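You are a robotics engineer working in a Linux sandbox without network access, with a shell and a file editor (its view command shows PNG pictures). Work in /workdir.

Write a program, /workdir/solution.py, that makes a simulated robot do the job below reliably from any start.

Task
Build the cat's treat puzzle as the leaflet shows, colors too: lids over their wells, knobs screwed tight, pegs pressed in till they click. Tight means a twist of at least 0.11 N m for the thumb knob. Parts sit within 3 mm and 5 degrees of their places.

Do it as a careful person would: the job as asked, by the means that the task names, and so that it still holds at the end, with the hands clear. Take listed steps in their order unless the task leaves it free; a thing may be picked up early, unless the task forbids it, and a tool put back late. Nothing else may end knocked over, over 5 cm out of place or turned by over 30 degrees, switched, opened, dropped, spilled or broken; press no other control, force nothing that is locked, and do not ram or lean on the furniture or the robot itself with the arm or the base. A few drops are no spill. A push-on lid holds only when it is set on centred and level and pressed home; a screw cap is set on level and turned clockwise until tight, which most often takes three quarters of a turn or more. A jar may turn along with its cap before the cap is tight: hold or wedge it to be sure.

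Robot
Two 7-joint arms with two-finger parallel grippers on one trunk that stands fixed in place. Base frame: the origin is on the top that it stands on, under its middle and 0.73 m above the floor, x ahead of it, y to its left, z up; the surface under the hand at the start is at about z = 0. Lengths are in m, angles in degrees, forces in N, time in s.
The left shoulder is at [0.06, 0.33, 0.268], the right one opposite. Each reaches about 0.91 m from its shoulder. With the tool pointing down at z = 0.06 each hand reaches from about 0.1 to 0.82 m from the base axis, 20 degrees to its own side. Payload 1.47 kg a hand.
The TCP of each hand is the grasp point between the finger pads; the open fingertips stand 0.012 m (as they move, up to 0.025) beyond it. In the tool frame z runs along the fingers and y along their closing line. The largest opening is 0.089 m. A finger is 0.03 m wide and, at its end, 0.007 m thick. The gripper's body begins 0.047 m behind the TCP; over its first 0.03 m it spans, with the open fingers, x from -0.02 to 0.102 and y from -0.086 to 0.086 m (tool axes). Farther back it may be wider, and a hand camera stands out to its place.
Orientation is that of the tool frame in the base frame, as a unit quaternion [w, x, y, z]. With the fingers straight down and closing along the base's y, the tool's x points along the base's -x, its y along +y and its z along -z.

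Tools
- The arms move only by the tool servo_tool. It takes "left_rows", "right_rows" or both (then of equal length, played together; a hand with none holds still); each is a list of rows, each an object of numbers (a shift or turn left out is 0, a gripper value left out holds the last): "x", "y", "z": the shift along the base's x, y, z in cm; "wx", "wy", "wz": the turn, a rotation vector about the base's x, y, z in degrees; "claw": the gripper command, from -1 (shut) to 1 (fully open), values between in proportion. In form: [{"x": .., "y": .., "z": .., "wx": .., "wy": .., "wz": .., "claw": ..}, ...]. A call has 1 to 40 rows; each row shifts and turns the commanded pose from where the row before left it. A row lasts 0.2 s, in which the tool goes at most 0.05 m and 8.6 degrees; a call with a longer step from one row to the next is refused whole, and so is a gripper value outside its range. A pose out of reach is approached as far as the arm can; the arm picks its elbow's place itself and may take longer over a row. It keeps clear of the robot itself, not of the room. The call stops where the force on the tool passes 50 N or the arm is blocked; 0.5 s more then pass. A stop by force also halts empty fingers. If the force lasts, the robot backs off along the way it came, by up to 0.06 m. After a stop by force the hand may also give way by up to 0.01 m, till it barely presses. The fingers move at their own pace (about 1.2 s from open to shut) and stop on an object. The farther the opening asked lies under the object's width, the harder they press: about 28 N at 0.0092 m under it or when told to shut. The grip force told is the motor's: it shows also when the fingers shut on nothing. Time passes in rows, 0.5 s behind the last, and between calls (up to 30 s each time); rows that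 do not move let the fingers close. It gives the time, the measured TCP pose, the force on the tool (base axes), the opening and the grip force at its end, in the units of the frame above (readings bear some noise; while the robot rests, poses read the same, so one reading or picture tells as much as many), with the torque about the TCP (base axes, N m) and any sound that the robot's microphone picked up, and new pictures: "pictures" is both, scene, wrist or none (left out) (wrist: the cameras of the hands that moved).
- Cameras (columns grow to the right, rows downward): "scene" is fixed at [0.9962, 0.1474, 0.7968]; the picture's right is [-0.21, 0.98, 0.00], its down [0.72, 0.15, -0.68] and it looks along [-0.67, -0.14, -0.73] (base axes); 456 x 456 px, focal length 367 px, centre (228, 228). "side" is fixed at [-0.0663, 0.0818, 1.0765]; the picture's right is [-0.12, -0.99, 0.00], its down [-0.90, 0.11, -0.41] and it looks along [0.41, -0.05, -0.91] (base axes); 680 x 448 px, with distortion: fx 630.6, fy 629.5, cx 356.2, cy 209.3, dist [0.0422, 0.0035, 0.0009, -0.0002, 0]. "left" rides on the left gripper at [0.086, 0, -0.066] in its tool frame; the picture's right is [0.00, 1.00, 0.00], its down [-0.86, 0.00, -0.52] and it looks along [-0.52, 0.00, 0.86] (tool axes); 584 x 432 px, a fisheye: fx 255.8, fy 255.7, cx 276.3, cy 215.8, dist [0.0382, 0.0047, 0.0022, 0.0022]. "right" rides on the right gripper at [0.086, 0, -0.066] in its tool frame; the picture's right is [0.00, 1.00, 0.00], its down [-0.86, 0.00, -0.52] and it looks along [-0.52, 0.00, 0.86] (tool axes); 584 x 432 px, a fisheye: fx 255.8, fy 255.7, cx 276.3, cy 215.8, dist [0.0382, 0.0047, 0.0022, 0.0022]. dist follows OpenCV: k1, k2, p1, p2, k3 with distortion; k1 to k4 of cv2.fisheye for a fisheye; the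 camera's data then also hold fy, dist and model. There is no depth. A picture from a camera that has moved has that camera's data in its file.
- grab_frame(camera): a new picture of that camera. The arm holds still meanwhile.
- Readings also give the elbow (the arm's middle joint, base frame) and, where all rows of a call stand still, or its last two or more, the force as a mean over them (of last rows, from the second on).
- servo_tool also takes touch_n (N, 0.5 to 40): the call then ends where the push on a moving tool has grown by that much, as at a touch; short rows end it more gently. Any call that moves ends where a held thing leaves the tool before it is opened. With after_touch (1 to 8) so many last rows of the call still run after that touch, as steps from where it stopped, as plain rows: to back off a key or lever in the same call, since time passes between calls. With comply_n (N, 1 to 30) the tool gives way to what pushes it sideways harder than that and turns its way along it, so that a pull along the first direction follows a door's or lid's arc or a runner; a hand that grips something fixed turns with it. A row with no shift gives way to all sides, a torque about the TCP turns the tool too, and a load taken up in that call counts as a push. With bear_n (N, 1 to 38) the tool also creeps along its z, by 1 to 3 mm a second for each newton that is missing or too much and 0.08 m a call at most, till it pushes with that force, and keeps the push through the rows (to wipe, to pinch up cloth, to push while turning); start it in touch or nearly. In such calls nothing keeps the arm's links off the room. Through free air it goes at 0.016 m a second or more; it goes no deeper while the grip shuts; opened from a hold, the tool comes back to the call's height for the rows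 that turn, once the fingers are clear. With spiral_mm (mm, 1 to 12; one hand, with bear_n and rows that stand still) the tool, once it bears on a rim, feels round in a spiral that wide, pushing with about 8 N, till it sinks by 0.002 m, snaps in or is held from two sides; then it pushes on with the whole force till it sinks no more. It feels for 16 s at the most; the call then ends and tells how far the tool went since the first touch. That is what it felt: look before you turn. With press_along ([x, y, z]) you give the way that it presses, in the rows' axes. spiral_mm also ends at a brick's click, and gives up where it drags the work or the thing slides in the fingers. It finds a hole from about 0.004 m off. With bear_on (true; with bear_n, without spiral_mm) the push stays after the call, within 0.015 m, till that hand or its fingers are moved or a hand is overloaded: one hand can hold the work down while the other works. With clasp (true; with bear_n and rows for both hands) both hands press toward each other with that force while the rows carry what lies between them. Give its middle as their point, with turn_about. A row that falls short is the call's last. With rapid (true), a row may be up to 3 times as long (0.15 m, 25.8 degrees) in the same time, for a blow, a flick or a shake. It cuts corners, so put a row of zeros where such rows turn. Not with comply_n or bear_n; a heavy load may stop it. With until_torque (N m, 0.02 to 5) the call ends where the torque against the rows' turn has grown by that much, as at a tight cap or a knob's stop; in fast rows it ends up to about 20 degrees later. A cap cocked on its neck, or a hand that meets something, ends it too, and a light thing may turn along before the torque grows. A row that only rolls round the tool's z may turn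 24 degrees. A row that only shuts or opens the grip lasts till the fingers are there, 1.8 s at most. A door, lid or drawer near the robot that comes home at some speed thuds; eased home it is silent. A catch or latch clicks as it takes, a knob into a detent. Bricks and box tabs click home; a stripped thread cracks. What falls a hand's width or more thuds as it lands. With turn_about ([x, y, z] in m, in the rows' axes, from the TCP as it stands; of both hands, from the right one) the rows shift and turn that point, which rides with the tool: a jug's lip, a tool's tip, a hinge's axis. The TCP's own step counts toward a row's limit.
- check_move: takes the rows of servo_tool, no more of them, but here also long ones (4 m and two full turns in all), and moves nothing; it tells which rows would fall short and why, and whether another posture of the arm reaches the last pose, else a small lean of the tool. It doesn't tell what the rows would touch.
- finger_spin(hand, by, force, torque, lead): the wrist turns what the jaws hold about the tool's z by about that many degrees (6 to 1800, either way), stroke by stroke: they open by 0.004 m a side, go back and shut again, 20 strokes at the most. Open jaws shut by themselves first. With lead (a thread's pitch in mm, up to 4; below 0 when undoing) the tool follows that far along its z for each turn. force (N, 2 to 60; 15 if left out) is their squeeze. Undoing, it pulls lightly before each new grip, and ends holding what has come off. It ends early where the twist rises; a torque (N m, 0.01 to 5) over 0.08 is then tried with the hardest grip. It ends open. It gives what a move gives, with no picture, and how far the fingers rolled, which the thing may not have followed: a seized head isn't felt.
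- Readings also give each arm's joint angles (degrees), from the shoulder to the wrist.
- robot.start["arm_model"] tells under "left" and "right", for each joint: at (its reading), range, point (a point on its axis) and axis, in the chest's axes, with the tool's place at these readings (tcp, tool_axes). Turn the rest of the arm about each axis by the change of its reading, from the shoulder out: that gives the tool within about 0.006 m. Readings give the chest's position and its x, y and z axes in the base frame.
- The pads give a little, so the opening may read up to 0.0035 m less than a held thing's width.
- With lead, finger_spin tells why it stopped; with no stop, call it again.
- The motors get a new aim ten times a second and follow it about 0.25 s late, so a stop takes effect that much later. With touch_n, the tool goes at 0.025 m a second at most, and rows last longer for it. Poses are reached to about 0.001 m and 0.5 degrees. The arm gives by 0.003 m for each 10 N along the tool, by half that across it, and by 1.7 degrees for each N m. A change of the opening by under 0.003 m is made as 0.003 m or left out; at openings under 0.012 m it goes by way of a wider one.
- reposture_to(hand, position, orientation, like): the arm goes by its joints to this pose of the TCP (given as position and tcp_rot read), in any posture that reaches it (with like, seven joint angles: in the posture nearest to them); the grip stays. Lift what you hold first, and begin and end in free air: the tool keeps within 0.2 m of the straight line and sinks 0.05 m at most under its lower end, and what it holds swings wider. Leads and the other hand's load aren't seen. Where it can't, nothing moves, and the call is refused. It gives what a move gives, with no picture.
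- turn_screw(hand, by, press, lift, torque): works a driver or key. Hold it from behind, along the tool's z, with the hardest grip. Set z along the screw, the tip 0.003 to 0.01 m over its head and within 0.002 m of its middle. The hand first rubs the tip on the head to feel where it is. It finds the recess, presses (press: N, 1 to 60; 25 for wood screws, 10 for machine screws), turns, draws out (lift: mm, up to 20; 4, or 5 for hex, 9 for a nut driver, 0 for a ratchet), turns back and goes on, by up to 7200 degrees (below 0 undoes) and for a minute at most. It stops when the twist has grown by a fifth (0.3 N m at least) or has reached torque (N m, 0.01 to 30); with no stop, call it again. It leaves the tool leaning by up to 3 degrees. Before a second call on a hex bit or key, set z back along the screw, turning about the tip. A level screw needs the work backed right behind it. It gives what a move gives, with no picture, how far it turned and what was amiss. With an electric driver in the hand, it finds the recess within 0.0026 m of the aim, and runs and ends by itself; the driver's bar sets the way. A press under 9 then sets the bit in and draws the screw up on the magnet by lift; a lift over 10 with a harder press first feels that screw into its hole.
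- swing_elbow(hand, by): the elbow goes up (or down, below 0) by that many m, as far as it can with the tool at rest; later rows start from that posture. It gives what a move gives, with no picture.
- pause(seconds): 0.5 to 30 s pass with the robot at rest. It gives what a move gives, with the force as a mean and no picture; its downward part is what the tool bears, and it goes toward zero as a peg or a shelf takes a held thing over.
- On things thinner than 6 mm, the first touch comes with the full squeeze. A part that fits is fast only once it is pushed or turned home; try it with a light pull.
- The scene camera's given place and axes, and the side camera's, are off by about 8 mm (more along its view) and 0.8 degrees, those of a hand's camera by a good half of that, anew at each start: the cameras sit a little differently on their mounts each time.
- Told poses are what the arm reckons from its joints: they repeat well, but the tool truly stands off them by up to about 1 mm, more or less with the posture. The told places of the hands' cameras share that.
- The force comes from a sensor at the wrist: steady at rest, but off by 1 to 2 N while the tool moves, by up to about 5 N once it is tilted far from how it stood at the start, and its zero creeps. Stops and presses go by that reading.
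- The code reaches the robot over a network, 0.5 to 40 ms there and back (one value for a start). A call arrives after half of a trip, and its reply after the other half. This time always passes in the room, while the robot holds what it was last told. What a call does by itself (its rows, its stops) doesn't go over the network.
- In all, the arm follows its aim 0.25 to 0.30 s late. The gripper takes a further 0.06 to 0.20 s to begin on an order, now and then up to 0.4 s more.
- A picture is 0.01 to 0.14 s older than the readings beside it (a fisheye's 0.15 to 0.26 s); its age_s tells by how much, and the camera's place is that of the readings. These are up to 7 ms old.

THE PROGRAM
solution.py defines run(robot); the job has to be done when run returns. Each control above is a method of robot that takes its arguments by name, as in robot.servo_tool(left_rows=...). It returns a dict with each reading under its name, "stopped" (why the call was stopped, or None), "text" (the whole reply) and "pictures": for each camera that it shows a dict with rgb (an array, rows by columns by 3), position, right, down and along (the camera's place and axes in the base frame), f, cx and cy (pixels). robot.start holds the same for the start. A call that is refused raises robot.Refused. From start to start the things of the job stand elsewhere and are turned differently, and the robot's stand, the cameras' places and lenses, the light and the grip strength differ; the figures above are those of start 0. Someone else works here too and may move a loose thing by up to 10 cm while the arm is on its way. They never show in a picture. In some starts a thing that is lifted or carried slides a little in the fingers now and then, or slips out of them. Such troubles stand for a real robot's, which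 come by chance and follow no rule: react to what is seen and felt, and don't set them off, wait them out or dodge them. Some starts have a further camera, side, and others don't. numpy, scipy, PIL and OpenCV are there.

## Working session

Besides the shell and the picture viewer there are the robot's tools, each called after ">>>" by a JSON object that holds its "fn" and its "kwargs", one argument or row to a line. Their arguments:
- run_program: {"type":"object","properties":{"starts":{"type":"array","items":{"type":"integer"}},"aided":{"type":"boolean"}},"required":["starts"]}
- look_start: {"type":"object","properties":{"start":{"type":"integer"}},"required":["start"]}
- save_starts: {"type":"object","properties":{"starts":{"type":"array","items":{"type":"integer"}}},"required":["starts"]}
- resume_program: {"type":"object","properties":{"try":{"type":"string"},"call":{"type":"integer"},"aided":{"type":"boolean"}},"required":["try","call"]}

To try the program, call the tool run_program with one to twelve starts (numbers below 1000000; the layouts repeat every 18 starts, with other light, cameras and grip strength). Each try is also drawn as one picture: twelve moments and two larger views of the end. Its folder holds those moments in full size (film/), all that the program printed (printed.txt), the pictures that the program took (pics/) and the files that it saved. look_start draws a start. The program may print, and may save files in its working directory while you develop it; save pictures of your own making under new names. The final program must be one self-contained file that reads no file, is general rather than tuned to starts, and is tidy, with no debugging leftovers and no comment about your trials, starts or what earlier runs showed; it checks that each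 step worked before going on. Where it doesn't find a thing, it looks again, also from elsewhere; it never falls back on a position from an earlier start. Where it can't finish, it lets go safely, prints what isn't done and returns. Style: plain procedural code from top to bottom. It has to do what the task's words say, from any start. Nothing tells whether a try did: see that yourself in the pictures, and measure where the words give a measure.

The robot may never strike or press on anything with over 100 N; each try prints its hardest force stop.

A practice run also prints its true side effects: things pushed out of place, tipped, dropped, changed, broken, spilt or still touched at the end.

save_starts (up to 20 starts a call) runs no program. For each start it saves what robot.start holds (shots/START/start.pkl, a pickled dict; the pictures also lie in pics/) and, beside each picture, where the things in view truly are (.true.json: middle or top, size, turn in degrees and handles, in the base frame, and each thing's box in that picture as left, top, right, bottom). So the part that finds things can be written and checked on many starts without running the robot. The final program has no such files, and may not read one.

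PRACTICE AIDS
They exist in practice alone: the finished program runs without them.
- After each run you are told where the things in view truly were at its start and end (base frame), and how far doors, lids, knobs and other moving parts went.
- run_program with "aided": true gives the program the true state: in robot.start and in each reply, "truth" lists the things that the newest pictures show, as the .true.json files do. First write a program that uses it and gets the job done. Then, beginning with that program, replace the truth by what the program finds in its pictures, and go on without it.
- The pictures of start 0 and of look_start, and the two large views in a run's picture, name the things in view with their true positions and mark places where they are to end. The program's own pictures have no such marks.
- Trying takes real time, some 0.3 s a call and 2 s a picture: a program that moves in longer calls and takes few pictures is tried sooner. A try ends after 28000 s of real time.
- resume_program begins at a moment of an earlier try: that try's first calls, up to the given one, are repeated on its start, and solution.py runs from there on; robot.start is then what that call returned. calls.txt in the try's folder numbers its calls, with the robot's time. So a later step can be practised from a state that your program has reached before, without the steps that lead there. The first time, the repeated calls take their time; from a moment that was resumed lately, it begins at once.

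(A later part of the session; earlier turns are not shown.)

View /workdir/runs/029_start1035/film.png

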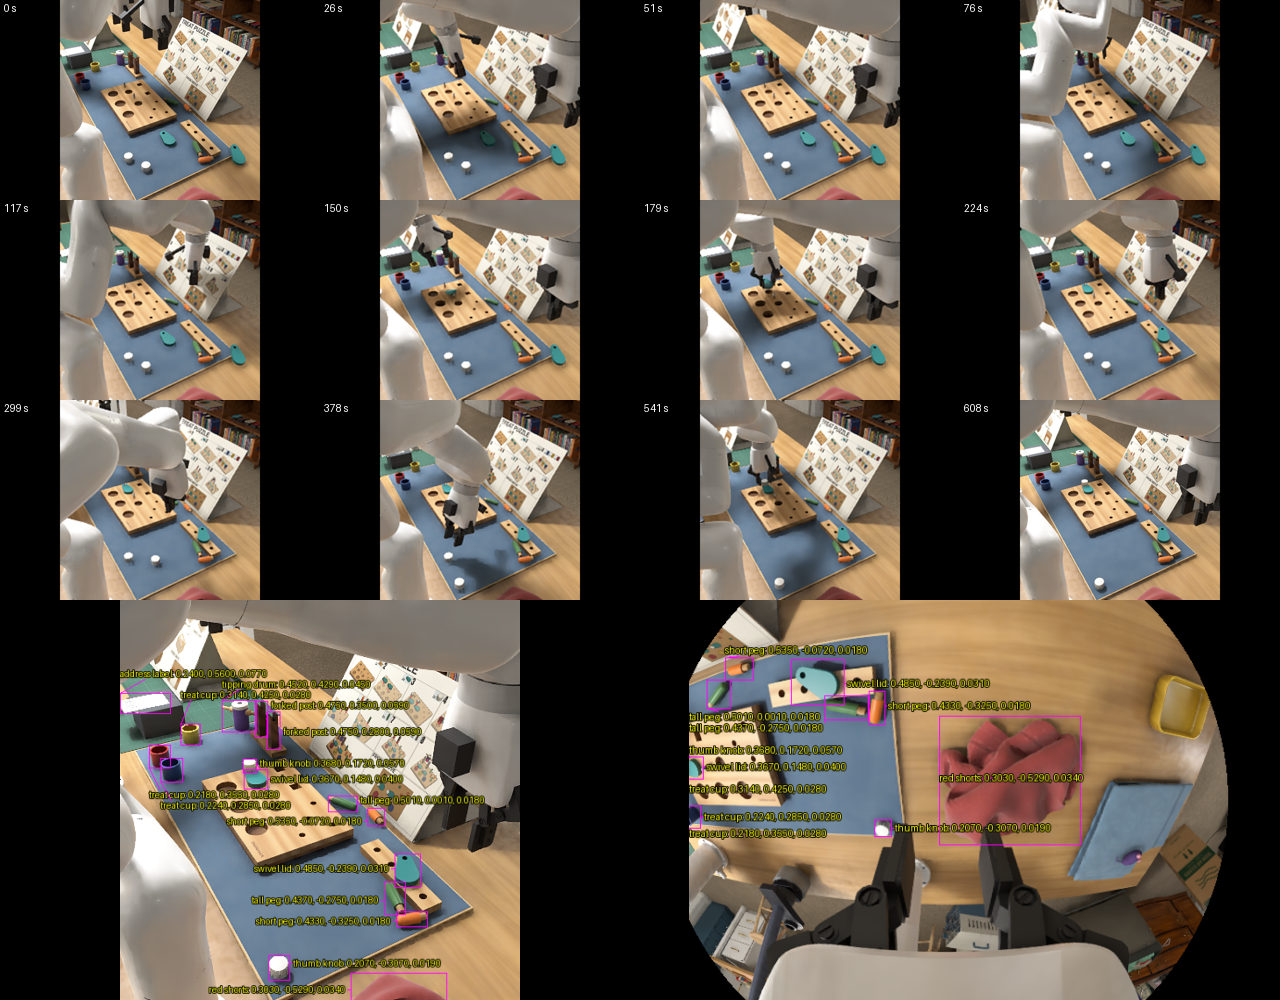

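```bash
cd /workdir/w; ./lg.sh 029_start1035 154 200 200; cat src/60_grasp.py
```

```text
 127 218.1 FORCED DROP <teal lid [ 0.465 -0.1859 0.0966] tilt7.1 yaw79.1>
 128 219.7 travel SHORT right [[0.3667 0.0394 0.0963] tilt0.1 yaw89.4] [[ 0.4632 -0.1995 0.1145] tilt7.1 yaw78.8] [ 31.7 0.1 -16.3 137.8 10.7 40.6 108.5]
 128 219.7 FORGET <teal lid [ 0.4652 -0.186 0.0966] tilt7.1 yaw79.3>
 128 219.7 < line_up None cpu0.1 
 128 219.7 < set_in False cpu0.1 
 128 219.7 > search ()
 133 224.8 shoot right 31
 136 228.2 shoot right 32
 139 231.1 shoot right 33
 142 234.4 shoot right 34
 145 238.4 shoot right 35
 148 241.6 shoot right 36
 151 246.1 shoot right 37
 154 249.3 shoot right 38
 154 249.3 FOUND <teal lid [ 0.49 -0.2402 0.0233] tilt6.9 yaw57.4> 0.48
 154 249.3 < search None cpu2.8 
 154 249.3 best_grasp right <teal lid [ 0.49 -0.2402 0.0233] tilt6.9 yaw57.4> None 
 154 249.3 best_grasp left <teal lid [ 0.49 -0.2402 0.0233] tilt6.9 yaw57.4> None 
 154 249.3 > make_room (<step lid teal [ 0.002 -0.015 0. ]>)
 154 249.3 < make_room False cpu0.0 
 154 249.3 > sweep_out (<step lid teal [ 0.002 -0.015 0. ]>)
 154 249.3 best_grasp right <teal lid [ 0.45 -0.2402 0.0145] tilt0.0 yaw57.2> None 
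 154 249.3 best_grasp right <teal lid [ 0.47 -0.2748 0.0145] tilt0.0 yaw57.2> None 
 154 249.3 best_grasp right <teal lid [ 0.49 -0.2802 0.0145] tilt0.0 yaw57.2> None 
 154 249.3 best_grasp right <teal lid [ 0.51 -0.2748 0.0145] tilt0.0 yaw57.2> None 
 154 249.3 best_grasp right <teal lid [ 0.5246 -0.2602 0.0145] tilt0.0 yaw57.2> <move w0.074 c3.42 room2.7 op0.086> [[ 0.5349 -0.2668 0.0333] tilt45.0 yaw-32.8]
 154 249.3 best_grasp right <teal lid [ 0.53 -0.2402 0.0145] tilt0.0 yaw57.2> <move w0.074 c2.11 room6.0 op0.080> [[ 0.5392 -0.2461 0.0278] tilt0.0 yaw147.2]
 154 249.3 best_grasp right <teal lid [ 0.5246 -0.2202 0.0145] tilt0.0 yaw57.2> None 
 154 249.3 best_grasp right <teal lid [ 0.51 -0.2055 0.0145] tilt0.0 yaw57.2> None 
 154 249.3 best_grasp right <teal lid [ 0.49 -0.2002 0.0145] tilt0.0 yaw57.2> None 
 154 249.3 best_grasp right <teal lid [ 0.47 -0.2055 0.0145] tilt0.0 yaw57.2> None 
 154 249.3 best_grasp right <teal lid [ 0.4553 -0.2202 0.0145] tilt0.0 yaw57.2> None 
 154 249.3 push_along False <teal lid [ 0.49 -0.2402 0.0233] tilt6.9 yaw57.4>
 154 249.3 best_grasp left <teal lid [ 0.45 -0.2402 0.0145] tilt0.0 yaw57.2> None 
 154 249.3 best_grasp left <teal lid [ 0.47 -0.2748 0.0145] tilt0.0 yaw57.2> None 
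 154 249.3 best_grasp left <teal lid [ 0.49 -0.2802 0.0145] tilt0.0 yaw57.2> None 
 154 249.3 best_grasp left <teal lid [ 0.51 -0.2748 0.0145] tilt0.0 yaw57.2> None 
 154 249.3 best_grasp left <teal lid [ 0.5246 -0.2602 0.0145] tilt0.0 yaw57.2> None 
 154 249.3 best_grasp left <teal lid [ 0.53 -0.2402 0.0145] tilt0.0 yaw57.2> None 
 154 249.3 best_grasp left <teal lid [ 0.5246 -0.2202 0.0145] tilt0.0 yaw57.2> None 
 154 249.3 best_grasp left <teal lid [ 0.51 -0.2055 0.0145] tilt0.0 yaw57.2> None 
 154 249.3 best_grasp left <teal lid [ 0.49 -0.2002 0.0145] tilt0.0 yaw57.2> None 
 154 249.3 best_grasp left <teal lid [ 0.47 -0.2055 0.0145] tilt0.0 yaw57.2> None 
 154 249.3 best_grasp left <teal lid [ 0.4553 -0.2202 0.0145] tilt0.0 yaw57.2> None 
 154 249.3 push_along False <teal lid [ 0.49 -0.2402 0.0233] tilt6.9 yaw57.4>
 154 249.3 < sweep_out False cpu9.0 
 154 249.3 < build False cpu12.8 
# ---------------------------------------------------------------- choosing a grasp
# A grasp is the tool's pose in the part's frame. It serves to "build" the part in, to "pass" it to
# the other hand, to "tip" it by a quarter turn, or only to "move" it to where a better one is possible.
# Its "down" is the direction in the tool frame that is to be vertical when the part is put down.

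def grasp_at(rotation, tip, width, use, cost, down=-UP):
    return {"pose": (tip - rotation[:, 2] * fingertip(width), rotation), "width": width, "use": use, "cost": cost,
            "down": rotation.T @ down}


def grasps_from_above(shape):
    for yaws, tip, width, cost in shape["holds"]:
        leans = [(pitch, 0) for pitch in (20, -20, 35, -35, -45)] + [(0, 0.011), (0, -0.011)] * (tip[0] >= 0)
        for yaw in yaws:
            for higher in (0.0, 0.002, 0.004):
                yield grasp_at(pointing(yaw), tip + higher * UP, width, "build", cost + 100 * higher)
            yield grasp_at(pointing(yaw), np.r_[tip[:2], shape["height"] - 0.007], width, "move", cost + 2)
            for pitch, aside in leans:
                rotation = pointing(yaw, pitch)
                higher = PAD_HALF * abs(np.sin(np.radians(pitch)))
                yield grasp_at(rotation, tip + higher * UP + aside * rotation[:, 0], width, "move",
                               cost + 1.5 + abs(pitch) / 100)


def slanting_grasps(shape, way, slant):
    """Tool orientations and fingertip places, slanting this way, that are off the floor both with the part
    standing and with it lying on that side."""
    for pitch in (slant, -slant):
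        rotation = pointing(heading(way * pitch), pitch)
        sine, cosine = np.abs(rotation[2, [0, 2]])
        reach = min(shape["width"] / 2 - PAD_HALF * cosine - 0.001, 0.007)
        yield rotation, (PAD_HALF * sine + 0.001) * UP + reach * way


def grasps_on_head(shape):
    for way in ring(1.0, count=24):
        for rotation, tip in slanting_grasps(shape, way, 30):
            yield grasp_at(ON_HEAD @ rotation, ON_HEAD @ tip + shape["height"] * UP, shape["width"], "tip", 1,
                           ON_HEAD @ way)
        yield grasp_at(ON_HEAD @ pointing(heading(way)), 0.007 * UP, shape["width"], "move", 2, UP)


def pad_cover(shape, rotation, tip):
    """How much of the length of a lying part's body the pads cover."""
    heights = np.vstack([points for _, points in shape["body"]])[:, 2]
    local = (np.arange(heights.min(), heights.max() - 0.003, 0.001)[:, None] * UP - tip) @ rotation
    return 0.001 * ((np.abs(local[:, 0]) < PAD_HALF) & (local[:, 2] < -0.002)).sum()


def grasps_when_lying(shape, down):
    """Grasps across the part and from end to end; down is the vertical in the part's frame."""
    length, width = shape["height"], shape["width"]
    is_round = shape["solids"][0][2]
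    yaw = heading(down) if is_round else 90 * np.round(heading(down) / 90)
    down = turn(0, 0, yaw)[:, 0]
    for roll, end in itertools.product((0, 8, -8, 15, -15, 30, -30) if is_round else (0,), (1, -1)):
        inward = turn(0, 0, roll) @ down
        across = np.array([-end * UP, np.cross(inward, -end * UP), inward]).T
        lengthwise = np.array([np.cross(end * UP, inward), end * UP, inward]).T
        if end > 0 and not shape["waists"]:
            for rotation, tip in slanting_grasps(shape, inward, 60):
                yield grasp_at(rotation, tip, width, "tip", abs(roll) / 60)
        for reach in (0.007, 0.005, 0.003):
            cost = abs(roll) / 60 + 80 * (0.007 - reach)
            for k, waist in enumerate(shape["waists"]):
                tip = waist * UP + reach * inward
                yield grasp_at(across, tip, width, "pass", cost + 0.1 * k + 0.1 * (end < 0), down)
            for share, pitch in itertools.product((0.05, 0.2, 0.4, 0.65, 0.75, 0.85, 1.0), (0, 20, -20, 35, -35)):
                rotation, tip = across @ turn(0, pitch, 0), share * length * UP + (reach - abs(pitch) / 4000) * inward
                cover = pad_cover(shape, rotation, tip)
                if cover > 0.0065:
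                    awkward = abs(share - 0.5) + abs(pitch) / 200 + 100 * max(0.0, 0.011 - cover)
                    yield grasp_at(rotation, tip, width, "move", cost + 1.5 + awkward, down)
            for aside in (0, 0.006, -0.006, 0.011, -0.011) if length < 0.07 else ():
                tip = length / 2 * UP + reach * inward + aside * lengthwise[:, 0]
                yield grasp_at(lengthwise, tip, length, "move", cost + 1.5 + 20 * abs(aside), down)


def grasps_of(part):
    shape, down = KINDS[part["kind"]], -part["pose"][1][2]
    grasps = (grasps_from_above(shape) if down[2] < -0.7 else grasps_on_head(shape) if down[2] > 0.7
              else grasps_when_lying(shape, down))
    return sorted(grasps, key=lambda grasp: grasp["cost"])


def room_to_grasp(tool, width, gap, floors, bodies):
    """The least room that the hand has on its way in, which begins outside the leaflet's overhang, and as it shuts."""
    opened = placed(tool, hand_points(min(width + 2 * gap, FULL_OPENING)))
    shut = placed(tool, hand_points(width))
    room = min(clearance(shut, floors, 0.01) + FLOOR_CREDIT, clearance(shut, bodies, 0.01))
    for back in (0.0, 0.02, 0.04, STAND_OFF):
        if room > 0:
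            points = opened - back * tool[1][:, 2]
            near_by = bodies + leaflet_solids() if back == STAND_OFF else bodies
            room = min(room, clearance(points, floors, 0.01) + FLOOR_CREDIT, clearance(points, near_by, 0.01))
    return room


def best_grasp(hand, part, step, like=None, within=180):
    """The best grasp that is clear and in reach, with its opening and its whole cost, or None.

    It is turned like the given pose of the tool if possible, and within so many degrees in any case.
    """
    floors, bodies = ground(), obstacles(part, niche=NICHE)
    own = solids_of(part)
    best = None
    for grasp in grasps_of(part):
        if best is not None and grasp["cost"] > best["cost"]:
            break
        tool = chained(part["pose"], grasp["pose"])
        if tool[1][2, 2] > -0.7 or like is not None and turn_apart(tool, like) > within:
            continue
        for gap in (0.006, 0.003):
            opening = min(grasp["width"] + 2 * gap, FULL_OPENING)
            room = room_to_grasp(tool, grasp["width"], gap, floors, bodies)
            if clearance(placed(tool, hand_points(opening)), own, 0.002) < 0.002:
                continue
            cost = grasp["cost"] + 200 * max(0.0, 0.006 - room) + 80 * (0.006 - gap)
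            cost += sum(close_to(tool, failed, 0.006, 20) for failed in state["failed grasps"])
            if room < LEAST_ROOM or best is not None and cost > best["cost"]:
                continue
            posture = min(posture_room(hand, tool), posture_room(hand, backed(tool, STAND_OFF)))
            cost += effort(hand, tool) / 600 if like is None else turn_apart(tool, like) / 300
            cost += 0.03 * max(0.0, 15 - posture)
            if posture < 4 or best is not None and cost > best["cost"]:
                continue
            if grasp["use"] == "build" and len(KINDS[part["kind"]]["turns"]) < 3:
                if not seatings(hand, dict(part, grip=inverse(grasp["pose"])), step, opening):
                    continue
            best = dict(grasp, opening=opening, cost=cost, room=room)
    return best


def seatings(hand, part, step, opening):
    """The turns of the part in its seat at which the hand is clear and in reach, the best first."""
    bodies = obstacles(part)
    options = []
    for yaw in KINDS[part["kind"]]["turns"]:
        seat = chained(step["seat"], (np.zeros(3), turn(0, 0, yaw)))
        tool = chained(chained(state["base"], seat), inverse(part["grip"]))
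        room = clearance(placed(tool, hand_points(min(opening, FULL_OPENING))), bodies, 0.012)
        posture = posture_room(hand, tool)
        if room > 0.003 and posture > 6:
            options.append((effort(hand, tool) / 300 + 100 * (0.012 - room) + 0.02 * max(0.0, 30 - posture), seat))
    return [seat for _, seat in sorted(options, key=lambda option: option[0])]


# ---------------------------------------------------------------- picking up and putting down

def follow(hand):
    """Keeps the held part's pose up with its hand's."""
    part = state["held"][hand]
    part["pose"] = chained(tool_pose(hand), part["grip"])
    return part


def holding(hand):
    """Whether the hand still holds its part. One that has slipped out counts as missing, last seen there."""
    if hand in state["held"] and opening_of(hand) < follow(hand)["width"] - 0.006:
        part = state["held"].pop(hand)
        state["lost at"] = middle_of(part)
        forget(part)
    return hand in state["held"]


def let_go(hand, gap=0.004):
    """Opens the fingers and draws the hand back."""
    part = follow(hand)
    del state["held"][hand]
    set_opening(hand, part["width"] + 2 * gap)
    move(hand, backed(tool_pose(hand), STAND_OFF), step=0.015)


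def lift(hand, height):
    """Lifts the held part; tells whether it came.

    From under the leaflet it is drawn out along the fingers. Off the base it is eased gently, lest that come along.
    """
    if clearance(placed(tool_pose(hand), moving_points(hand)), leaflet_solids()) < 0:
        return not move(hand, backed(tool_pose(hand), STAND_OFF), step=0.008)
    if floor_under(middle_of(follow(hand))) < state["base"][0][2] - 0.005:
        return not move(hand, shifted(tool_pose(hand), height * UP), step=0.008)
    top = tool_pose(hand)[0][2] + height
    for force in (TOUCH, TOUCH, 2 * TOUCH):
        play(hand, [{}] * 4, comply_n=2)
        if not move(hand, shifted(tool_pose(hand), (top - tool_pose(hand)[0][2]) * UP), step=0.004, touch_n=force):
            return True
    return False


def close_on(hand, part, grasp):
    """Goes in along the fingers, by touch, and shuts them; tells whether the part is between them."""
    tool = chained(part["pose"], grasp["pose"])
    away = (tool[0] - tool_pose(hand)[0]) @ tool[1][:, 2]
    settle(hand, backed(tool, away))
    if move(hand, tool, step=0.005, touch_n=TOUCH):
        move(hand, backed(tool_pose(hand), 0.001))
    if near(hand, tool, 0.0045, 3):
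        set_opening(hand, 0)
        if -0.005 < opening_of(hand) - grasp["width"] < 0.004:
            part.update(grip=chained(inverse(tool_pose(hand)), part["pose"]), width=grasp["width"],
                        down=grasp["down"])
            part["grip"][0][1] = inverse(grasp["pose"])[0][1]
            state["held"][hand] = part
            return True
        set_opening(hand, grasp["opening"])
    move(hand, backed(tool_pose(hand), STAND_OFF), step=0.015)
    return False


def at_rest(part):
    """The nearest pose in which the part rests level on what is under it."""
    middle = middle_of(part)
    return resting(part["kind"], levelled(part["kind"], part["pose"][1]), np.r_[middle[:2], floor_under(middle)])


def confirmed(part, views):
    """Measures the part anew; tells whether it and its neighbours are where they were."""
    fit = best_fit(part, views)
    level = fitted(dict(part, pose=at_rest(fit)), views, slack=LEVEL_SLACK)
    if level["score"] > fit["score"] - (0.06 if len(leans_at(middle_of(fit))) == 1 else 0.01):
        fit = level
    if convincing(fit):
        part.update(pose=fit["pose"], score=fit["score"])
    else:
        doubt(part)
    notice(views[-1], but=part)
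    return state["lost at"] is None


def pick(hand, part, step, grasp):
    """Measures the part from two sides and takes it; gives the grasp that holds it, or None."""
    park(OTHER[hand])
    tool = backed(chained(part["pose"], grasp["pose"]), STAND_OFF)
    first = look_at(hand, middle_of(part), 0.15 + KINDS[part["kind"]]["height"] / 2, ignored=[part], apart_from=tool)
    if first is None or not confirmed(part, [first]):
        return None
    grasp = best_grasp(hand, part, step, like=tool)
    if grasp is None:
        return None
    tool = backed(chained(part["pose"], grasp["pose"]), STAND_OFF)
    if not travel(hand, tool, grasp["opening"]):
        state["failed grasps"].append(backed(tool, -STAND_OFF))
        return None
    if not confirmed(part, [first, shoot(hand)]):
        return None
    grasp = best_grasp(hand, part, step, like=tool, within=32)
    if grasp is None:
        return None
    if abs(grasp["opening"] - opening_of(hand)) > 0.002:
        set_opening(hand, grasp["opening"])
    tool = chained(part["pose"], grasp["pose"])
    if close_on(hand, part, grasp) and not lift(hand, 0.025) and holding(hand):
        let_go(hand)
    if holding(hand):
        return grasp
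    state["failed grasps"].append(tool)
    return None


def free_places(hand):
    """Poses of the held part on a free stretch of the mat, well within reach, the best first.

    A part that is being tipped is turned only so far that it topples the rest of the way by itself.
    """
    part, tool = follow(hand), tool_pose(hand)
    rotation = levelled(part["kind"], turn_onto(tool[1] @ part["down"], -UP) @ part["pose"][1])
    fingers = rotation @ part["grip"][1][2]
    if angle_between(fingers, -UP) > 50:
        rotation = turn(22 * unit(np.cross(fingers, -UP))) @ rotation
    points, bodies = hand_points(min(part["width"] + 0.008, FULL_OPENING)), surroundings(hand)[2:]
    places = []
    for x, y in itertools.product(np.arange(-0.14, 0.07, 0.02), np.arange(-0.34, 0.35, 0.02)):
        spot = placed(state["board"], (x, y, 0))
        cramped = any(np.linalg.norm((spot - shoulder)[:2]) < SHOULDER_ROOM for shoulder in state["shoulder"].values())
        for yaw in range(-180, 180, 45):
            pose = resting(part["kind"], turn(0, 0, yaw) @ rotation, spot)
            free = clearance(placed(pose, KINDS[part["kind"]]["outline"]), bodies, 0.03)
            if free > 0.015:
                places.append((np.linalg.norm(spot - middle_of(part)) + abs(yaw) / 900 - 10 * free + cramped, pose))
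    for _, pose in sorted(places, key=lambda place: place[0]):
        tool = chained(pose, inverse(part["grip"]))
        if clearance(placed(tool, points), bodies, 0.01) >= 0.01 and posture_room(hand, tool) > 10:
            yield pose


def grasp_when_put(hand, part, pose, step):
    """The best grasp on the part once it has come to rest from this pose, or None."""
    return best_grasp(hand, dict(part, pose=at_rest(dict(part, pose=pose))), step)


def handy_places(hand, step):
    """Poses of the hand at which to put its part down, those first from which it can well be taken again."""
    part, spare = follow(hand), []
    for pose in itertools.islice(free_places(hand), 40):
        grasp = grasp_when_put(hand, part, pose, step)
        if grasp is not None and grasp["use"] != "move":
            yield chained(pose, inverse(part["grip"]))
        else:
            spare.append(chained(pose, inverse(part["grip"])))
    yield from spare


def put_down(hand, step):
    """Sets the held part on a free stretch of the mat, by touch, or failing that on what is under it."""
    part = state["held"][hand]
    for tool in [*itertools.islice(handy_places(hand, step), 6), None]:
        arrived = tool is None or travel(hand, shifted(tool, 0.015 * UP))
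        if holding(hand) and arrived:
            depth = placed(part["pose"], KINDS[part["kind"]]["outline"])[:, 2].min() + 0.01
            touched = move(hand, shifted(tool_pose(hand), -depth * UP), step=0.004, touch_n=TOUCH)
            if holding(hand) and (touched or tool is None):
                let_go(hand)
                part["pose"] = at_rest(part)
        if not holding(hand):
            return


# ---------------------------------------------------------------- from hand to hand

def measure_grip(hand, view):
    """Measures how the part sits between the fingers, slid or swung; tells whether the picture shows it there."""
    part, tool = follow(hand), tool_pose(hand)
    yaw_slack = 10 if part["kind"] in ("lid", "drum") else 0.3
    fit, swung = (fitted_across(part, view, tool[1], (0.003, 0.001, 0.3, swing, yaw_slack)) for swing in (0.3, 10))
    afresh = [fitted(dict(part, pose=shifted(part["pose"], tool[1] @ (x, 0, z))), [view], (8, 4, 3, 2),
                     (0.01, 0.001, 0.01, 0.3, 10, yaw_slack), (tool[1], tool[1]))
              for x, z in itertools.product((0, -0.008, 0.008), (0, -0.007, 0.007, -0.014, 0.014))]
    far = max(afresh, key=score_of)
    if far["score"] > max(LEAST_SCORE, afresh[0]["score"] + 0.07, swung["score"] + 0.07):
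        fit = far
        part["pose"] = far["pose"]
    elif swung["score"] > max(LEAST_SCORE, fit["score"] + 0.06) and 3 < turn_apart(fit["pose"], swung["pose"]) < 15:
        part["pose"] = swung["pose"]
    elif fit["score"] > LEAST_SCORE:
        moved, sight = middle_of(fit) - middle_of(part), middle_of(fit) - view["pose"][0]
        slide = moved - sight * (moved @ tool[1][:, 0]) / (sight @ tool[1][:, 0])
        part["pose"] = shifted(fit["pose"], slide - moved if slide[2] < -0.002 else -moved / 2)
    part["grip"] = chained(inverse(tool), part["pose"])
    return max(fit["score"], swung["score"]) > 0.6 * LEAST_SCORE


def taking_grasp(part):
    """The grasp from above, with the camera on the side away from the hand that holds the part."""
    yaws, tip, width, _ = KINDS[part["kind"]]["holds"][0]
    away = part["grip"][1][2]
    yaw = heading(-away) if len(yaws) > 4 else min(yaws, key=lambda yaw: -pointing(yaw)[:, 0] @ away)
    return dict(grasp_at(pointing(yaw), np.array(tip), width, "build", 0), opening=width + 0.014)


def meetings(giver, grasp):
    """Poses of the giving hand at which both hands meet in a V, low over the mat, the best first."""
    taker, part = OTHER[giver], follow(giver)
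    holds = {giver: inverse(part["grip"]), taker: grasp["pose"]}
    first, second = (holds[hand][1][:, 2] for hand in (giver, taker))
    up, over = -unit(first + second), unit(first - second)
    bodies = ground() + obstacles()
    for z, y, x, (yaw, lean) in itertools.product(np.arange(0.07, 0.21, 0.02), (0.28, 0.32, 0.24), (0.02, -0.02),
                                                  ((-15, 10), (-25, 0), (0, 20))):
        toward = turn(0, 0, yaw * SIDE[taker]) @ state["board"][1][:, 1] * SIDE[taker]
        hinge = np.cross(toward, UP)
        rotation = turn(lean * hinge) @ np.array([hinge, toward, UP]).T @ np.array([np.cross(over, up), over, up])
        pose = (placed(state["board"], (x, SIDE[giver] * y, z)) - rotation @ KINDS[part["kind"]]["middle"], rotation)
        tools = [(hand, backed(chained(pose, holds[hand]), back)) for hand in HANDS for back in (0, STAND_OFF)]
        if (all(clearance(placed(tool, hand_points(grasp["opening"])), bodies, 0.015) >= 0.015 for _, tool in tools)
                and all(posture_room(hand, tool) > 12 for hand, tool in tools)):
            yield chained(pose, holds[giver])


def foot_first(part, view, axes):
    """Whether the picture shows the part the other way round. A peg's foot is hidden, and was plain to see before."""
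    ways = [UPRIGHT] if "peg" in part["kind"] else [UPRIGHT, ON_HEAD, *KINDS[part["kind"]]["alike"]]
    return max(ways, key=lambda way: fitted_across(turned(part, way), view, axes)["evidence"])[2, 2] < 0


def hand_over(giver):
    """Passes the held part to the other hand, head first; tells whether that one has it."""
    taker, part = OTHER[giver], state["held"][giver]
    for tool in itertools.islice(meetings(giver, taking_grasp(part)), 3):
        arrived = travel(giver, tool)
        if not holding(giver):
            break
        if not (arrived and measure_grip(giver, shoot(giver))):
            continue
        grasp = taking_grasp(part)
        if travel(taker, backed(chained(part["pose"], grasp["pose"]), STAND_OFF), grasp["opening"]):
            view, grip = shoot(taker), part["grip"]
            if not holding(giver):
                break
            if foot_first(part, view, tool_pose(taker)[1]):
                part.update(grip=chained(inverse(tool_pose(giver)), turned(part, ON_HEAD)["pose"]), ends_known=True)
                break
            fit = fitted_across(part, view, tool_pose(taker)[1])
            part["pose"] = fit["pose"]
            if fit["score"] > LEAST_SCORE and close_on(taker, part, grasp):
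                del state["held"][giver]
                set_opening(giver, part["width"] + 0.016)
                move(giver, backed(tool_pose(giver), STAND_OFF), step=0.015)
                park(giver)
                return holding(taker)
            part["grip"] = grip
        park(taker)
        if not holding(giver):
            break
    park(taker)
    return False


# ---------------------------------------------------------------- pushing parts along

def fingers_against(part, point, outward):
    """Poses of the shut hand, each with its lean, in which the side of the fingers bears squarely on the part.

    The fingertips are as low as the given point of the part, and outward of it.
    """
    points, own = hand_points(0), solids_of(part)
    for yaw, lean in itertools.product(range(0, 360, 90), (0, 15, 30, 45)):
        tool = (point + 0.05 * outward, turn(lean * np.cross(outward, UP)) @ pointing(heading(outward) + yaw))
        tool = shifted(tool, (point[2] - placed(tool, points)[:, 2].min()) * UP)
        for _ in range(5):
            tool = shifted(tool, -clearance(placed(tool, points), own) * outward)
        if clearance(placed(shifted(tool, -0.004 * outward), points), own) < -0.0015:
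            yield lean, tool


def push_along(hand, part, strokes):
    """Makes the best stroke that is clear and in reach; tells whether there is one.

    A stroke is its cost, the side of the part that it begins on, and the hand's poses while it pushes.
    """
    points, bodies, options = hand_points(0), ground() + obstacles(part, niche=NICHE), []
    for cost, outward, poses in strokes:
        beside = shifted(poses[0], 0.003 * outward)
        over = backed(beside, STAND_OFF)
        room = min(clearance(placed(pose, points), bodies, 0.006) for pose in [*along([over, beside]), *poses])
        room = min(room, clearance(placed(over, points), bodies + leaflet_solids()))
        if room > LEAST_ROOM and min(posture_room(hand, pose) for pose in (over, beside, poses[-1])) > 8:
            options.append((cost + effort(hand, beside) / 300 - 200 * room, over, beside, poses))
    if options:
        _, over, beside, poses = min(options, key=lambda option: option[0])
        park(OTHER[hand])
        set_opening(hand, 0)
        if travel(hand, over):
            if not move(hand, beside, step=0.004, touch_n=TOUCH):
                move(hand, *poses, step=0.002, touch_n=TOUCH)
                move(hand, shifted(tool_pose(hand), beside[0] - poses[0][0]))
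            move(hand, backed(tool_pose(hand), STAND_OFF), step=0.01)
        set_opening(hand, FULL_OPENING / 2)
    return bool(options)


def sweeps(hand, part, step):
    """Straight strokes along which the part is free to go to where it can well be gripped, rather toward the robot.

    Fingers that lean over a round part rise as they go, so that it rolls and is not wedged.
    """
    outline, bodies = placed(part["pose"], KINDS[part["kind"]]["outline"]), ground() + obstacles(part, niche=NICHE)
    foot = np.r_[middle_of(part)[:2], floor_under(middle_of(part))]
    tight, lengths = min(0.0, clearance(outline + 0.003 * UP, bodies)) - 0.001, np.linspace(0, SWEEP, 5)
    for outward in ring(1.0, count=12):
        if any(clearance(outline + 0.003 * UP - length * outward, bodies) < tight for length in lengths):
            continue
        grasp = grasp_when_put(hand, part, shifted(part["pose"], -SWEEP * outward), step)
        if grasp is None or grasp["cost"] > AWKWARD:
            continue
        for aside, height in itertools.product((0, 0.01, -0.01, 0.02, -0.02), (0.005, 0.011)):
            cost = 0.2 * grasp["cost"] + 20 * (abs(aside) + height) - 0.3 * outward[0]
            for lean, tool in fingers_against(part, foot + aside * np.cross(outward, UP) + height * UP, outward):
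                way = np.tan(np.radians(lean / 2)) * UP - outward
                yield cost + lean / 100, outward, [shifted(tool, length * way) for length in lengths]
```

```bash
cd /workdir/w; cat src/70_build.py
```

```text
# ---------------------------------------------------------------- building in

def set_base(pose):
    state["base"] = pose
    for part in state["parts"]:
        if "seat" in part:
            part["pose"] = chained(pose, part["seat"])


def measure_base(views):
    """Measures the base anew where enough of it shows; tells whether it is where it should be."""
    rims, usable = rims_of(BASE), [open_pixels(view, parts=state["parts"]) for view in views]
    stiffness = np.array([300, 300, 2e3, 3e3, 3e3, 60])
    pose, edges = fit_rims(views, state["base"], rims, usable, (6, 4, 3, 2), stiffness)
    shown = sum((sampled(mask, pixels_of(view, placed(pose, rims[0]))) > 0.99).sum()
                for view, mask in zip(views, usable))
    matched = sum(len(found[0]) for found in edges)
    agreed = matched >= max(LEAST_EDGES, 0.3 * shown) and np.linalg.norm(pose[0] - state["base"][0]) < 0.006
    if agreed:
        set_base(pose)
    return agreed or shown < 3 * LEAST_EDGES


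def find_base_again(hand):
    """Looks for the base from high up, after it has been moved."""
    position, yaw = state["base"][0], heading(state["base"][1][:, 0])
    view = look_at(hand, position, 0.3, pitches=(-20,))
    if view is not None:
        before = state["base"]
        set_base(match_plate(view, BASE, position, 0.12, yaw + np.arange(-30, 31, 2), [position[2]])[0])
        if not measure_base([view]):
            set_base(before)


def seat_pose(hand, seat):
    """The tool's pose that puts the held part in the seat."""
    return chained(chained(state["base"], seat), inverse(state["held"][hand]["grip"]))


def line_up(hand, step):
    """Brings the part just over its seat, by the camera; gives the seat with the part's turn in it, or None."""
    part, tried = follow(hand), []
    for _ in range(5):
        seats = [seat for seat in seatings(hand, part, step, part["width"] + 0.008)
                 if all(turn_apart(seat, other) > 40 for other in tried)]
        if not seats:
            return None
        over = (step["engage"] + HOVER) * UP
        seat = next((seat for seat in seats if near(hand, shifted(seat_pose(hand, seat), over), 0.03, 6)), seats[0])
        hover = shifted(seat_pose(hand, seat), over)
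        if near(hand, hover, 0.015, 6):
            settle(hand, hover)
        arrived = near(hand, hover) or travel(hand, hover)
        if not holding(hand):
            return None
        view = shoot(hand)
        if not (arrived and measure_grip(hand, view)):
            tried.append(seat)
        elif not measure_base([view]):
            find_base_again(hand)
        elif near(hand, shifted(seat_pose(hand, seat), over), 0.004, 4):
            settle(hand, shifted(seat_pose(hand, seat), (step["engage"] + 0.003) * UP))
            return seat
        if not holding(hand):
            return None
    return None


def height_over(hand, goal):
    return tool_pose(hand)[0][2] - goal[0][2]


def lower_in(hand, seat, step):
    """Lowers the part by touch, feeling round for the way in where it meets a rim; tells whether it is in."""
    goal, halfway = seat_pose(hand, seat), (step["stop"] + step["engage"]) / 2
    move(hand, shifted(tool_pose(hand), -(height_over(hand, goal) + 0.004) * UP), step=0.003, touch_n=TOUCH)
    if holding(hand) and height_over(hand, goal) > step["stop"] + 0.0015:
        push(hand, SEATING_FORCE)
    if holding(hand) and halfway < height_over(hand, goal) < step["engage"] + 0.01:
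        play(hand, [{}] * 5, bear_n=SEATING_FORCE, press_along=[0, 0, -1], spiral_mm=4)
    return holding(hand) and height_over(hand, goal) < halfway + 0.001


def screw_tight(hand):
    """Presses the held knob lightly onto its thread and turns it till it is tight.

    Tells whether it ran down the whole thread first. If not, undoes it.
    """
    play(hand, [{}] * 4, bear_n=3)
    thread, rolled = 360 * (THREAD_START - KNOB_SEAT) / KNOB_LEAD, 0.0
    while rolled < 1.5 * thread:
        reply = command("finger_spin", hand=hand, by=900, lead=1000 * KNOB_LEAD, torque=KNOB_TORQUE)
        rolled += max(reply["fingers rolled"], 100)
        if reply["stopped"]:
            if "torque" in reply["stopped"] and rolled > 0.7 * thread:
                return True
            break
    for _ in range(2 + int(rolled / 900)):
        if command("finger_spin", hand=hand, by=-900, lead=-1000 * KNOB_LEAD, force=40)["stopped"]:
            break
    set_opening(hand, 0)
    return False


def press_home(hand, part):
    """Presses on the head of a peg in its hole with the shut fingertips; tells whether it has clicked."""
    rotation = plumbed(tool_pose(hand))[1]
    for _ in range(3):
        if "snap" in state["heard"]:
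            break
        home = (placed(part["pose"], (0, 0, KINDS[part["kind"]]["height"])) + fingertip(0) * UP, rotation)
        set_opening(hand, 0)
        settle(hand, shifted(home, (TENON + 0.002) * UP))
        touched = move(hand, shifted(home, -0.003 * UP), step=0.003, touch_n=TOUCH)
        height = height_over(hand, home)
        if touched and height < CLICK_TRAVEL + 0.003:
            push(hand, CLICK_FORCE)
        move(hand, shifted(home, 0.04 * UP), step=0.01)
        set_opening(hand, part["width"] + 0.03)
        measure_base([shoot(hand)])
        if not touched or not 0.001 < height < CLICK_TRAVEL + 0.003:
            return "snap" in state["heard"] or bool(touched) and height < 0.001 and sits_right(hand, part)
    return "snap" in state["heard"]


def sits_right(hand, part):
    """Looks at the part from two sides; tells whether it is in its seat, the right way round."""
    views = [shoot(hand)]
    for _ in range(2):
        view = look_at(hand, middle_of(part), 0.15 + KINDS[part["kind"]]["height"] / 2, ignored=[part],
                       apart_from=tool_pose(hand))
        views += [] if view is None else [view]
        measure_base(views)
        level, free = fitted(part, views, slack=LEVEL_SLACK), best_fit(part, views)
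        yaw = turn_between(part["pose"][1], level["pose"][1])[2] * (len(KINDS[part["kind"]]["turns"]) < 3)
        shown = level["score"] > max(0.8 * LEAST_SCORE, free["score"] - 0.12)
        wrong_way = turn_apart(free["pose"], level["pose"]) > 45 and free["evidence"] > level["evidence"] + 8
        if shown and not wrong_way and apart(level, part) < 0.003 and abs(yaw) < 4:
            return True
    return False


def set_in(hand, step):
    """Builds the held part in; tells whether it is in its seat, and fast where it should be."""
    part = state["held"][hand]
    for _ in range(3):
        seat = line_up(hand, step)
        if seat is None:
            return False
        state["heard"] = ""
        inside = lower_in(hand, seat, step) and (part["kind"] != "knob" or screw_tight(hand))
        if inside or not holding(hand):
            break
        if not lift(hand, step["engage"] + HOVER - height_over(hand, seat_pose(hand, seat))):
            break
    else:
        return False
    if not holding(hand):
        return False
    let_go(hand)
    part.update(seat=seat, pose=chained(state["base"], seat))
    check = press_home if "peg" in part["kind"] else sits_right
    if (inside or part["kind"] != "knob") and check(hand, part):
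        return True
    del part["seat"]
    doubt(part)
    return False


# ---------------------------------------------------------------- keeping the lids over their wells

def stud_under(lid):
    return placed(chained(state["base"], lid["seat"]), (LID_HOLE, 0, 0))


def swing_of(lid, view):
    """How far the lid has swung out of its seat about its stud, or None if the picture does not show it."""
    home, stud, fits = chained(state["base"], lid["seat"]), stud_under(lid), []
    for yaw in sorted(range(-180, 180, 10), key=abs):
        lid["pose"] = swivelled(home, stud, yaw)
        fits.append(fitted(lid, [view], slack=(0.004, 0.004, 0.0001, 0.3, 0.3, 6)))
        if fits[0]["score"] > GOOD_SCORE:
            break
    best = max(fits, key=lambda fit: fit["evidence"])
    swing = wrapped(heading(best["pose"][0] - stud) - heading(home[0] - stud))
    lid["pose"] = swivelled(home, stud, swing if convincing(best) else 0)
    return swing if convincing(best) else None


def push_lid(hand, lid, by):
    """Pushes the lid round its stud."""
    strokes = []
    for way in (90, 110, 130):
        outward = lid["pose"][1] @ turn(0, 0, np.sign(by) * way)[:, 0]
        strokes += [((way + lean) / 100, outward, [swivelled(tool, stud_under(lid), by * k / 3) for k in range(4)])
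                    for lean, tool in fingers_against(lid, lid["pose"][0] + 0.005 * UP, outward)]
    return push_along(hand, lid, strokes)


def close_lid(lid):
    """Looks at a lid on its stud, and pushes it back if it has left its well; tells whether it is over it."""
    hand = "left" if middle_of(lid)[1] > 0 else "right"
    park(OTHER[hand])
    for _ in range(6):
        view = look_at(hand, middle_of(lid), 0.18, ignored=[lid], apart_from=tool_pose(hand))
        if view is None or not measure_base([view]):
            find_base_again(hand)
        elif (swing := swing_of(lid, view)) is not None:
            if abs(swing) < 2.5:
                return True
            push_lid(hand, lid, np.clip(-swing, -40, 40))
    return False


def close_lids():
    """Tells whether all lids that are built in are over their wells."""
    with contextlib.suppress(*state["faults"]):
        return all([close_lid(part) for part in state["parts"] if part["kind"] == "lid" and "seat" in part])
    return False


# ---------------------------------------------------------------- the job

def all_known():
    return all(missing(kind, colour) <= 0 for kind in KINDS for colour in KINDS[kind]["colours"])


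def search():
    """Looks for missing parts, beginning where one was lost, and keeps high till they are found."""
    for hand in HANDS:
        move(hand, shifted(tool_pose(hand), UP * max(0.0, 0.17 - tool_pose(hand)[0][2])), step=0.02)
    last = state["base"][0] if state["lost at"] is None else np.r_[state["lost at"][:2], floor_under(state["lost at"])]
    state.update({"surveyed": False, "lost at": None})
    spots = [placed(state["board"], (x, y, 0)) for x in (-0.11, 0.11) for y in np.arange(-0.4, 0.41, 0.2)]
    for spot in [last] + sorted(spots, key=lambda spot: np.linalg.norm(spot - last)):
        hand = "left" if spot[1] > 0 else "right"
        park(OTHER[hand])
        views = [look_at(hand, spot, 0.24, pitches=(-25, -10))]
        views.append(look_at(hand, spot, 0.24, pitches=(-25, -10), apart_from=tool_pose(hand)))
        take_stock([view for view in views if view is not None], fallen=True)
        if all_known():
            break
    state["surveyed"] = True


def hands_for(part):
    """Both hands, the one on the part's side first."""
    sideways = placed(inverse(state["board"]), middle_of(part))[1]
    return sorted(HANDS, key=lambda hand: -SIDE[hand] * sideways)


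def choice_for(part, step):
    """The part with the hand and the grasp for it, or None."""
    for hand in hands_for(part):
        grasp = best_grasp(hand, part, step)
        if grasp is not None:
            return part, hand, grasp
    return None


def parts_for(step):
    return [part for part in loose_parts(step["kind"], step["colour"]) if not part.get("doubted")]


def easiest(step):
    """The part to take for this step, with the hand and the grasp, or None. One on the base goes first."""
    choices = [choice_for(part, step) for part in parts_for(step)]
    return min((choice for choice in choices if choice is not None), default=None,
               key=lambda choice: choice[2]["cost"] - 1000 * floor_under(middle_of(choice[0])))


def take_and_set(part, hand, grasp, step):
    """Takes the part, passes it on if it lay on its side, and builds it in; tells whether it is in."""
    grasp = pick(hand, part, step, grasp)
    if grasp is not None and grasp["use"] == "pass":
        return hand_over(hand) and set_in(OTHER[hand], step)
    return grasp is not None and grasp["use"] == "build" and set_in(hand, step)


def make_room(step):
    """Lays aside a loose part that lies close to one needed for this step; tells whether there is one to take."""
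    def distance(other):
        return min((apart(other, part) for part in parts_for(step)), default=1.0)

    neighbours = [(part, its) for its in state["steps"] for part in parts_for(its) if 0 < distance(part) < 0.09]
    for part, its in sorted(neighbours, key=lambda neighbour: distance(neighbour[0])):
        if (choice := choice_for(part, its)) is not None:
            _, hand, grasp = choice
            if pick(hand, part, its, grasp) is not None:
                put_down(hand, its)
            return True
    return False


def sweep_out(step):
    """Pushes a part needed for this step out of a tight spot; tells whether there is a way to."""
    for part in parts_for(step):
        for hand in hands_for(part):
            if push_along(hand, part, sweeps(hand, part, step)):
                doubt(part)
                return True
    return False


def build(step):
    """Does one step of the leaflet, and puts down what a hand still holds after a try; tells whether it is done."""
    for attempt in range(ATTEMPTS):
        with contextlib.suppress(*state["faults"]):
            if state["lost at"] is not None or not parts_for(step):
                search()
            if attempt == 2:
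                close_lids()
            choice = easiest(step)
            cleared = (choice is None or choice[2]["cost"] > AWKWARD) and (make_room(step) or sweep_out(step))
            if not cleared and (choice is None or take_and_set(*choice, step)):
                return choice is not None
        for hand in HANDS:
            with contextlib.suppress(*state["faults"]):
                if holding(hand):
                    put_down(hand, step)
    return False


def prepare():
    """Finds the base, the parts and the plan, looking again from elsewhere if need be; gives the steps or None."""
    views = [as_view(hand, state["robot"].start["pictures"][hand]) for hand in HANDS]
    for pitch in (-15, -30, 5, -15):
        with contextlib.suppress(*state["faults"]):
            if find_base(views) and survey():
                plan = read_leaflet("right") or read_leaflet("left")
                if plan is not None:
                    if not all_known():
                        search()
                    return steps_for(*plan)
        state.update({"parts": [], "surveyed": False})
        for hand in HANDS:
            go(hand, (state["shoulder"][hand] * [1, 0.5, 0] + [0.3, 0, 0.32], pointing(30 * SIDE[hand], pitch)))
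        views = [shoot(hand) for hand in HANDS]
    return None


def run(robot):
    begin(robot)
    steps = state["steps"] = prepare()
    if steps is None:
        print("Nothing is done: the puzzle base, its board or the leaflet could not be made out.")
        return
    for step in 2 * steps:
        if not step["done"] and all(earlier["done"] for earlier in step["after"]):
            step["done"] = build(step)
    if not close_lids():
        print("Not done: a lid was not seen to be over its well.")
    for hand in HANDS:
        with contextlib.suppress(*state["faults"]):
            park(hand)
    for step in steps:
        if not step["done"]:
            print(f"Not done: the {step['colour']} {step['kind']} at {step['seat'][0][:2]} on the base.")
```

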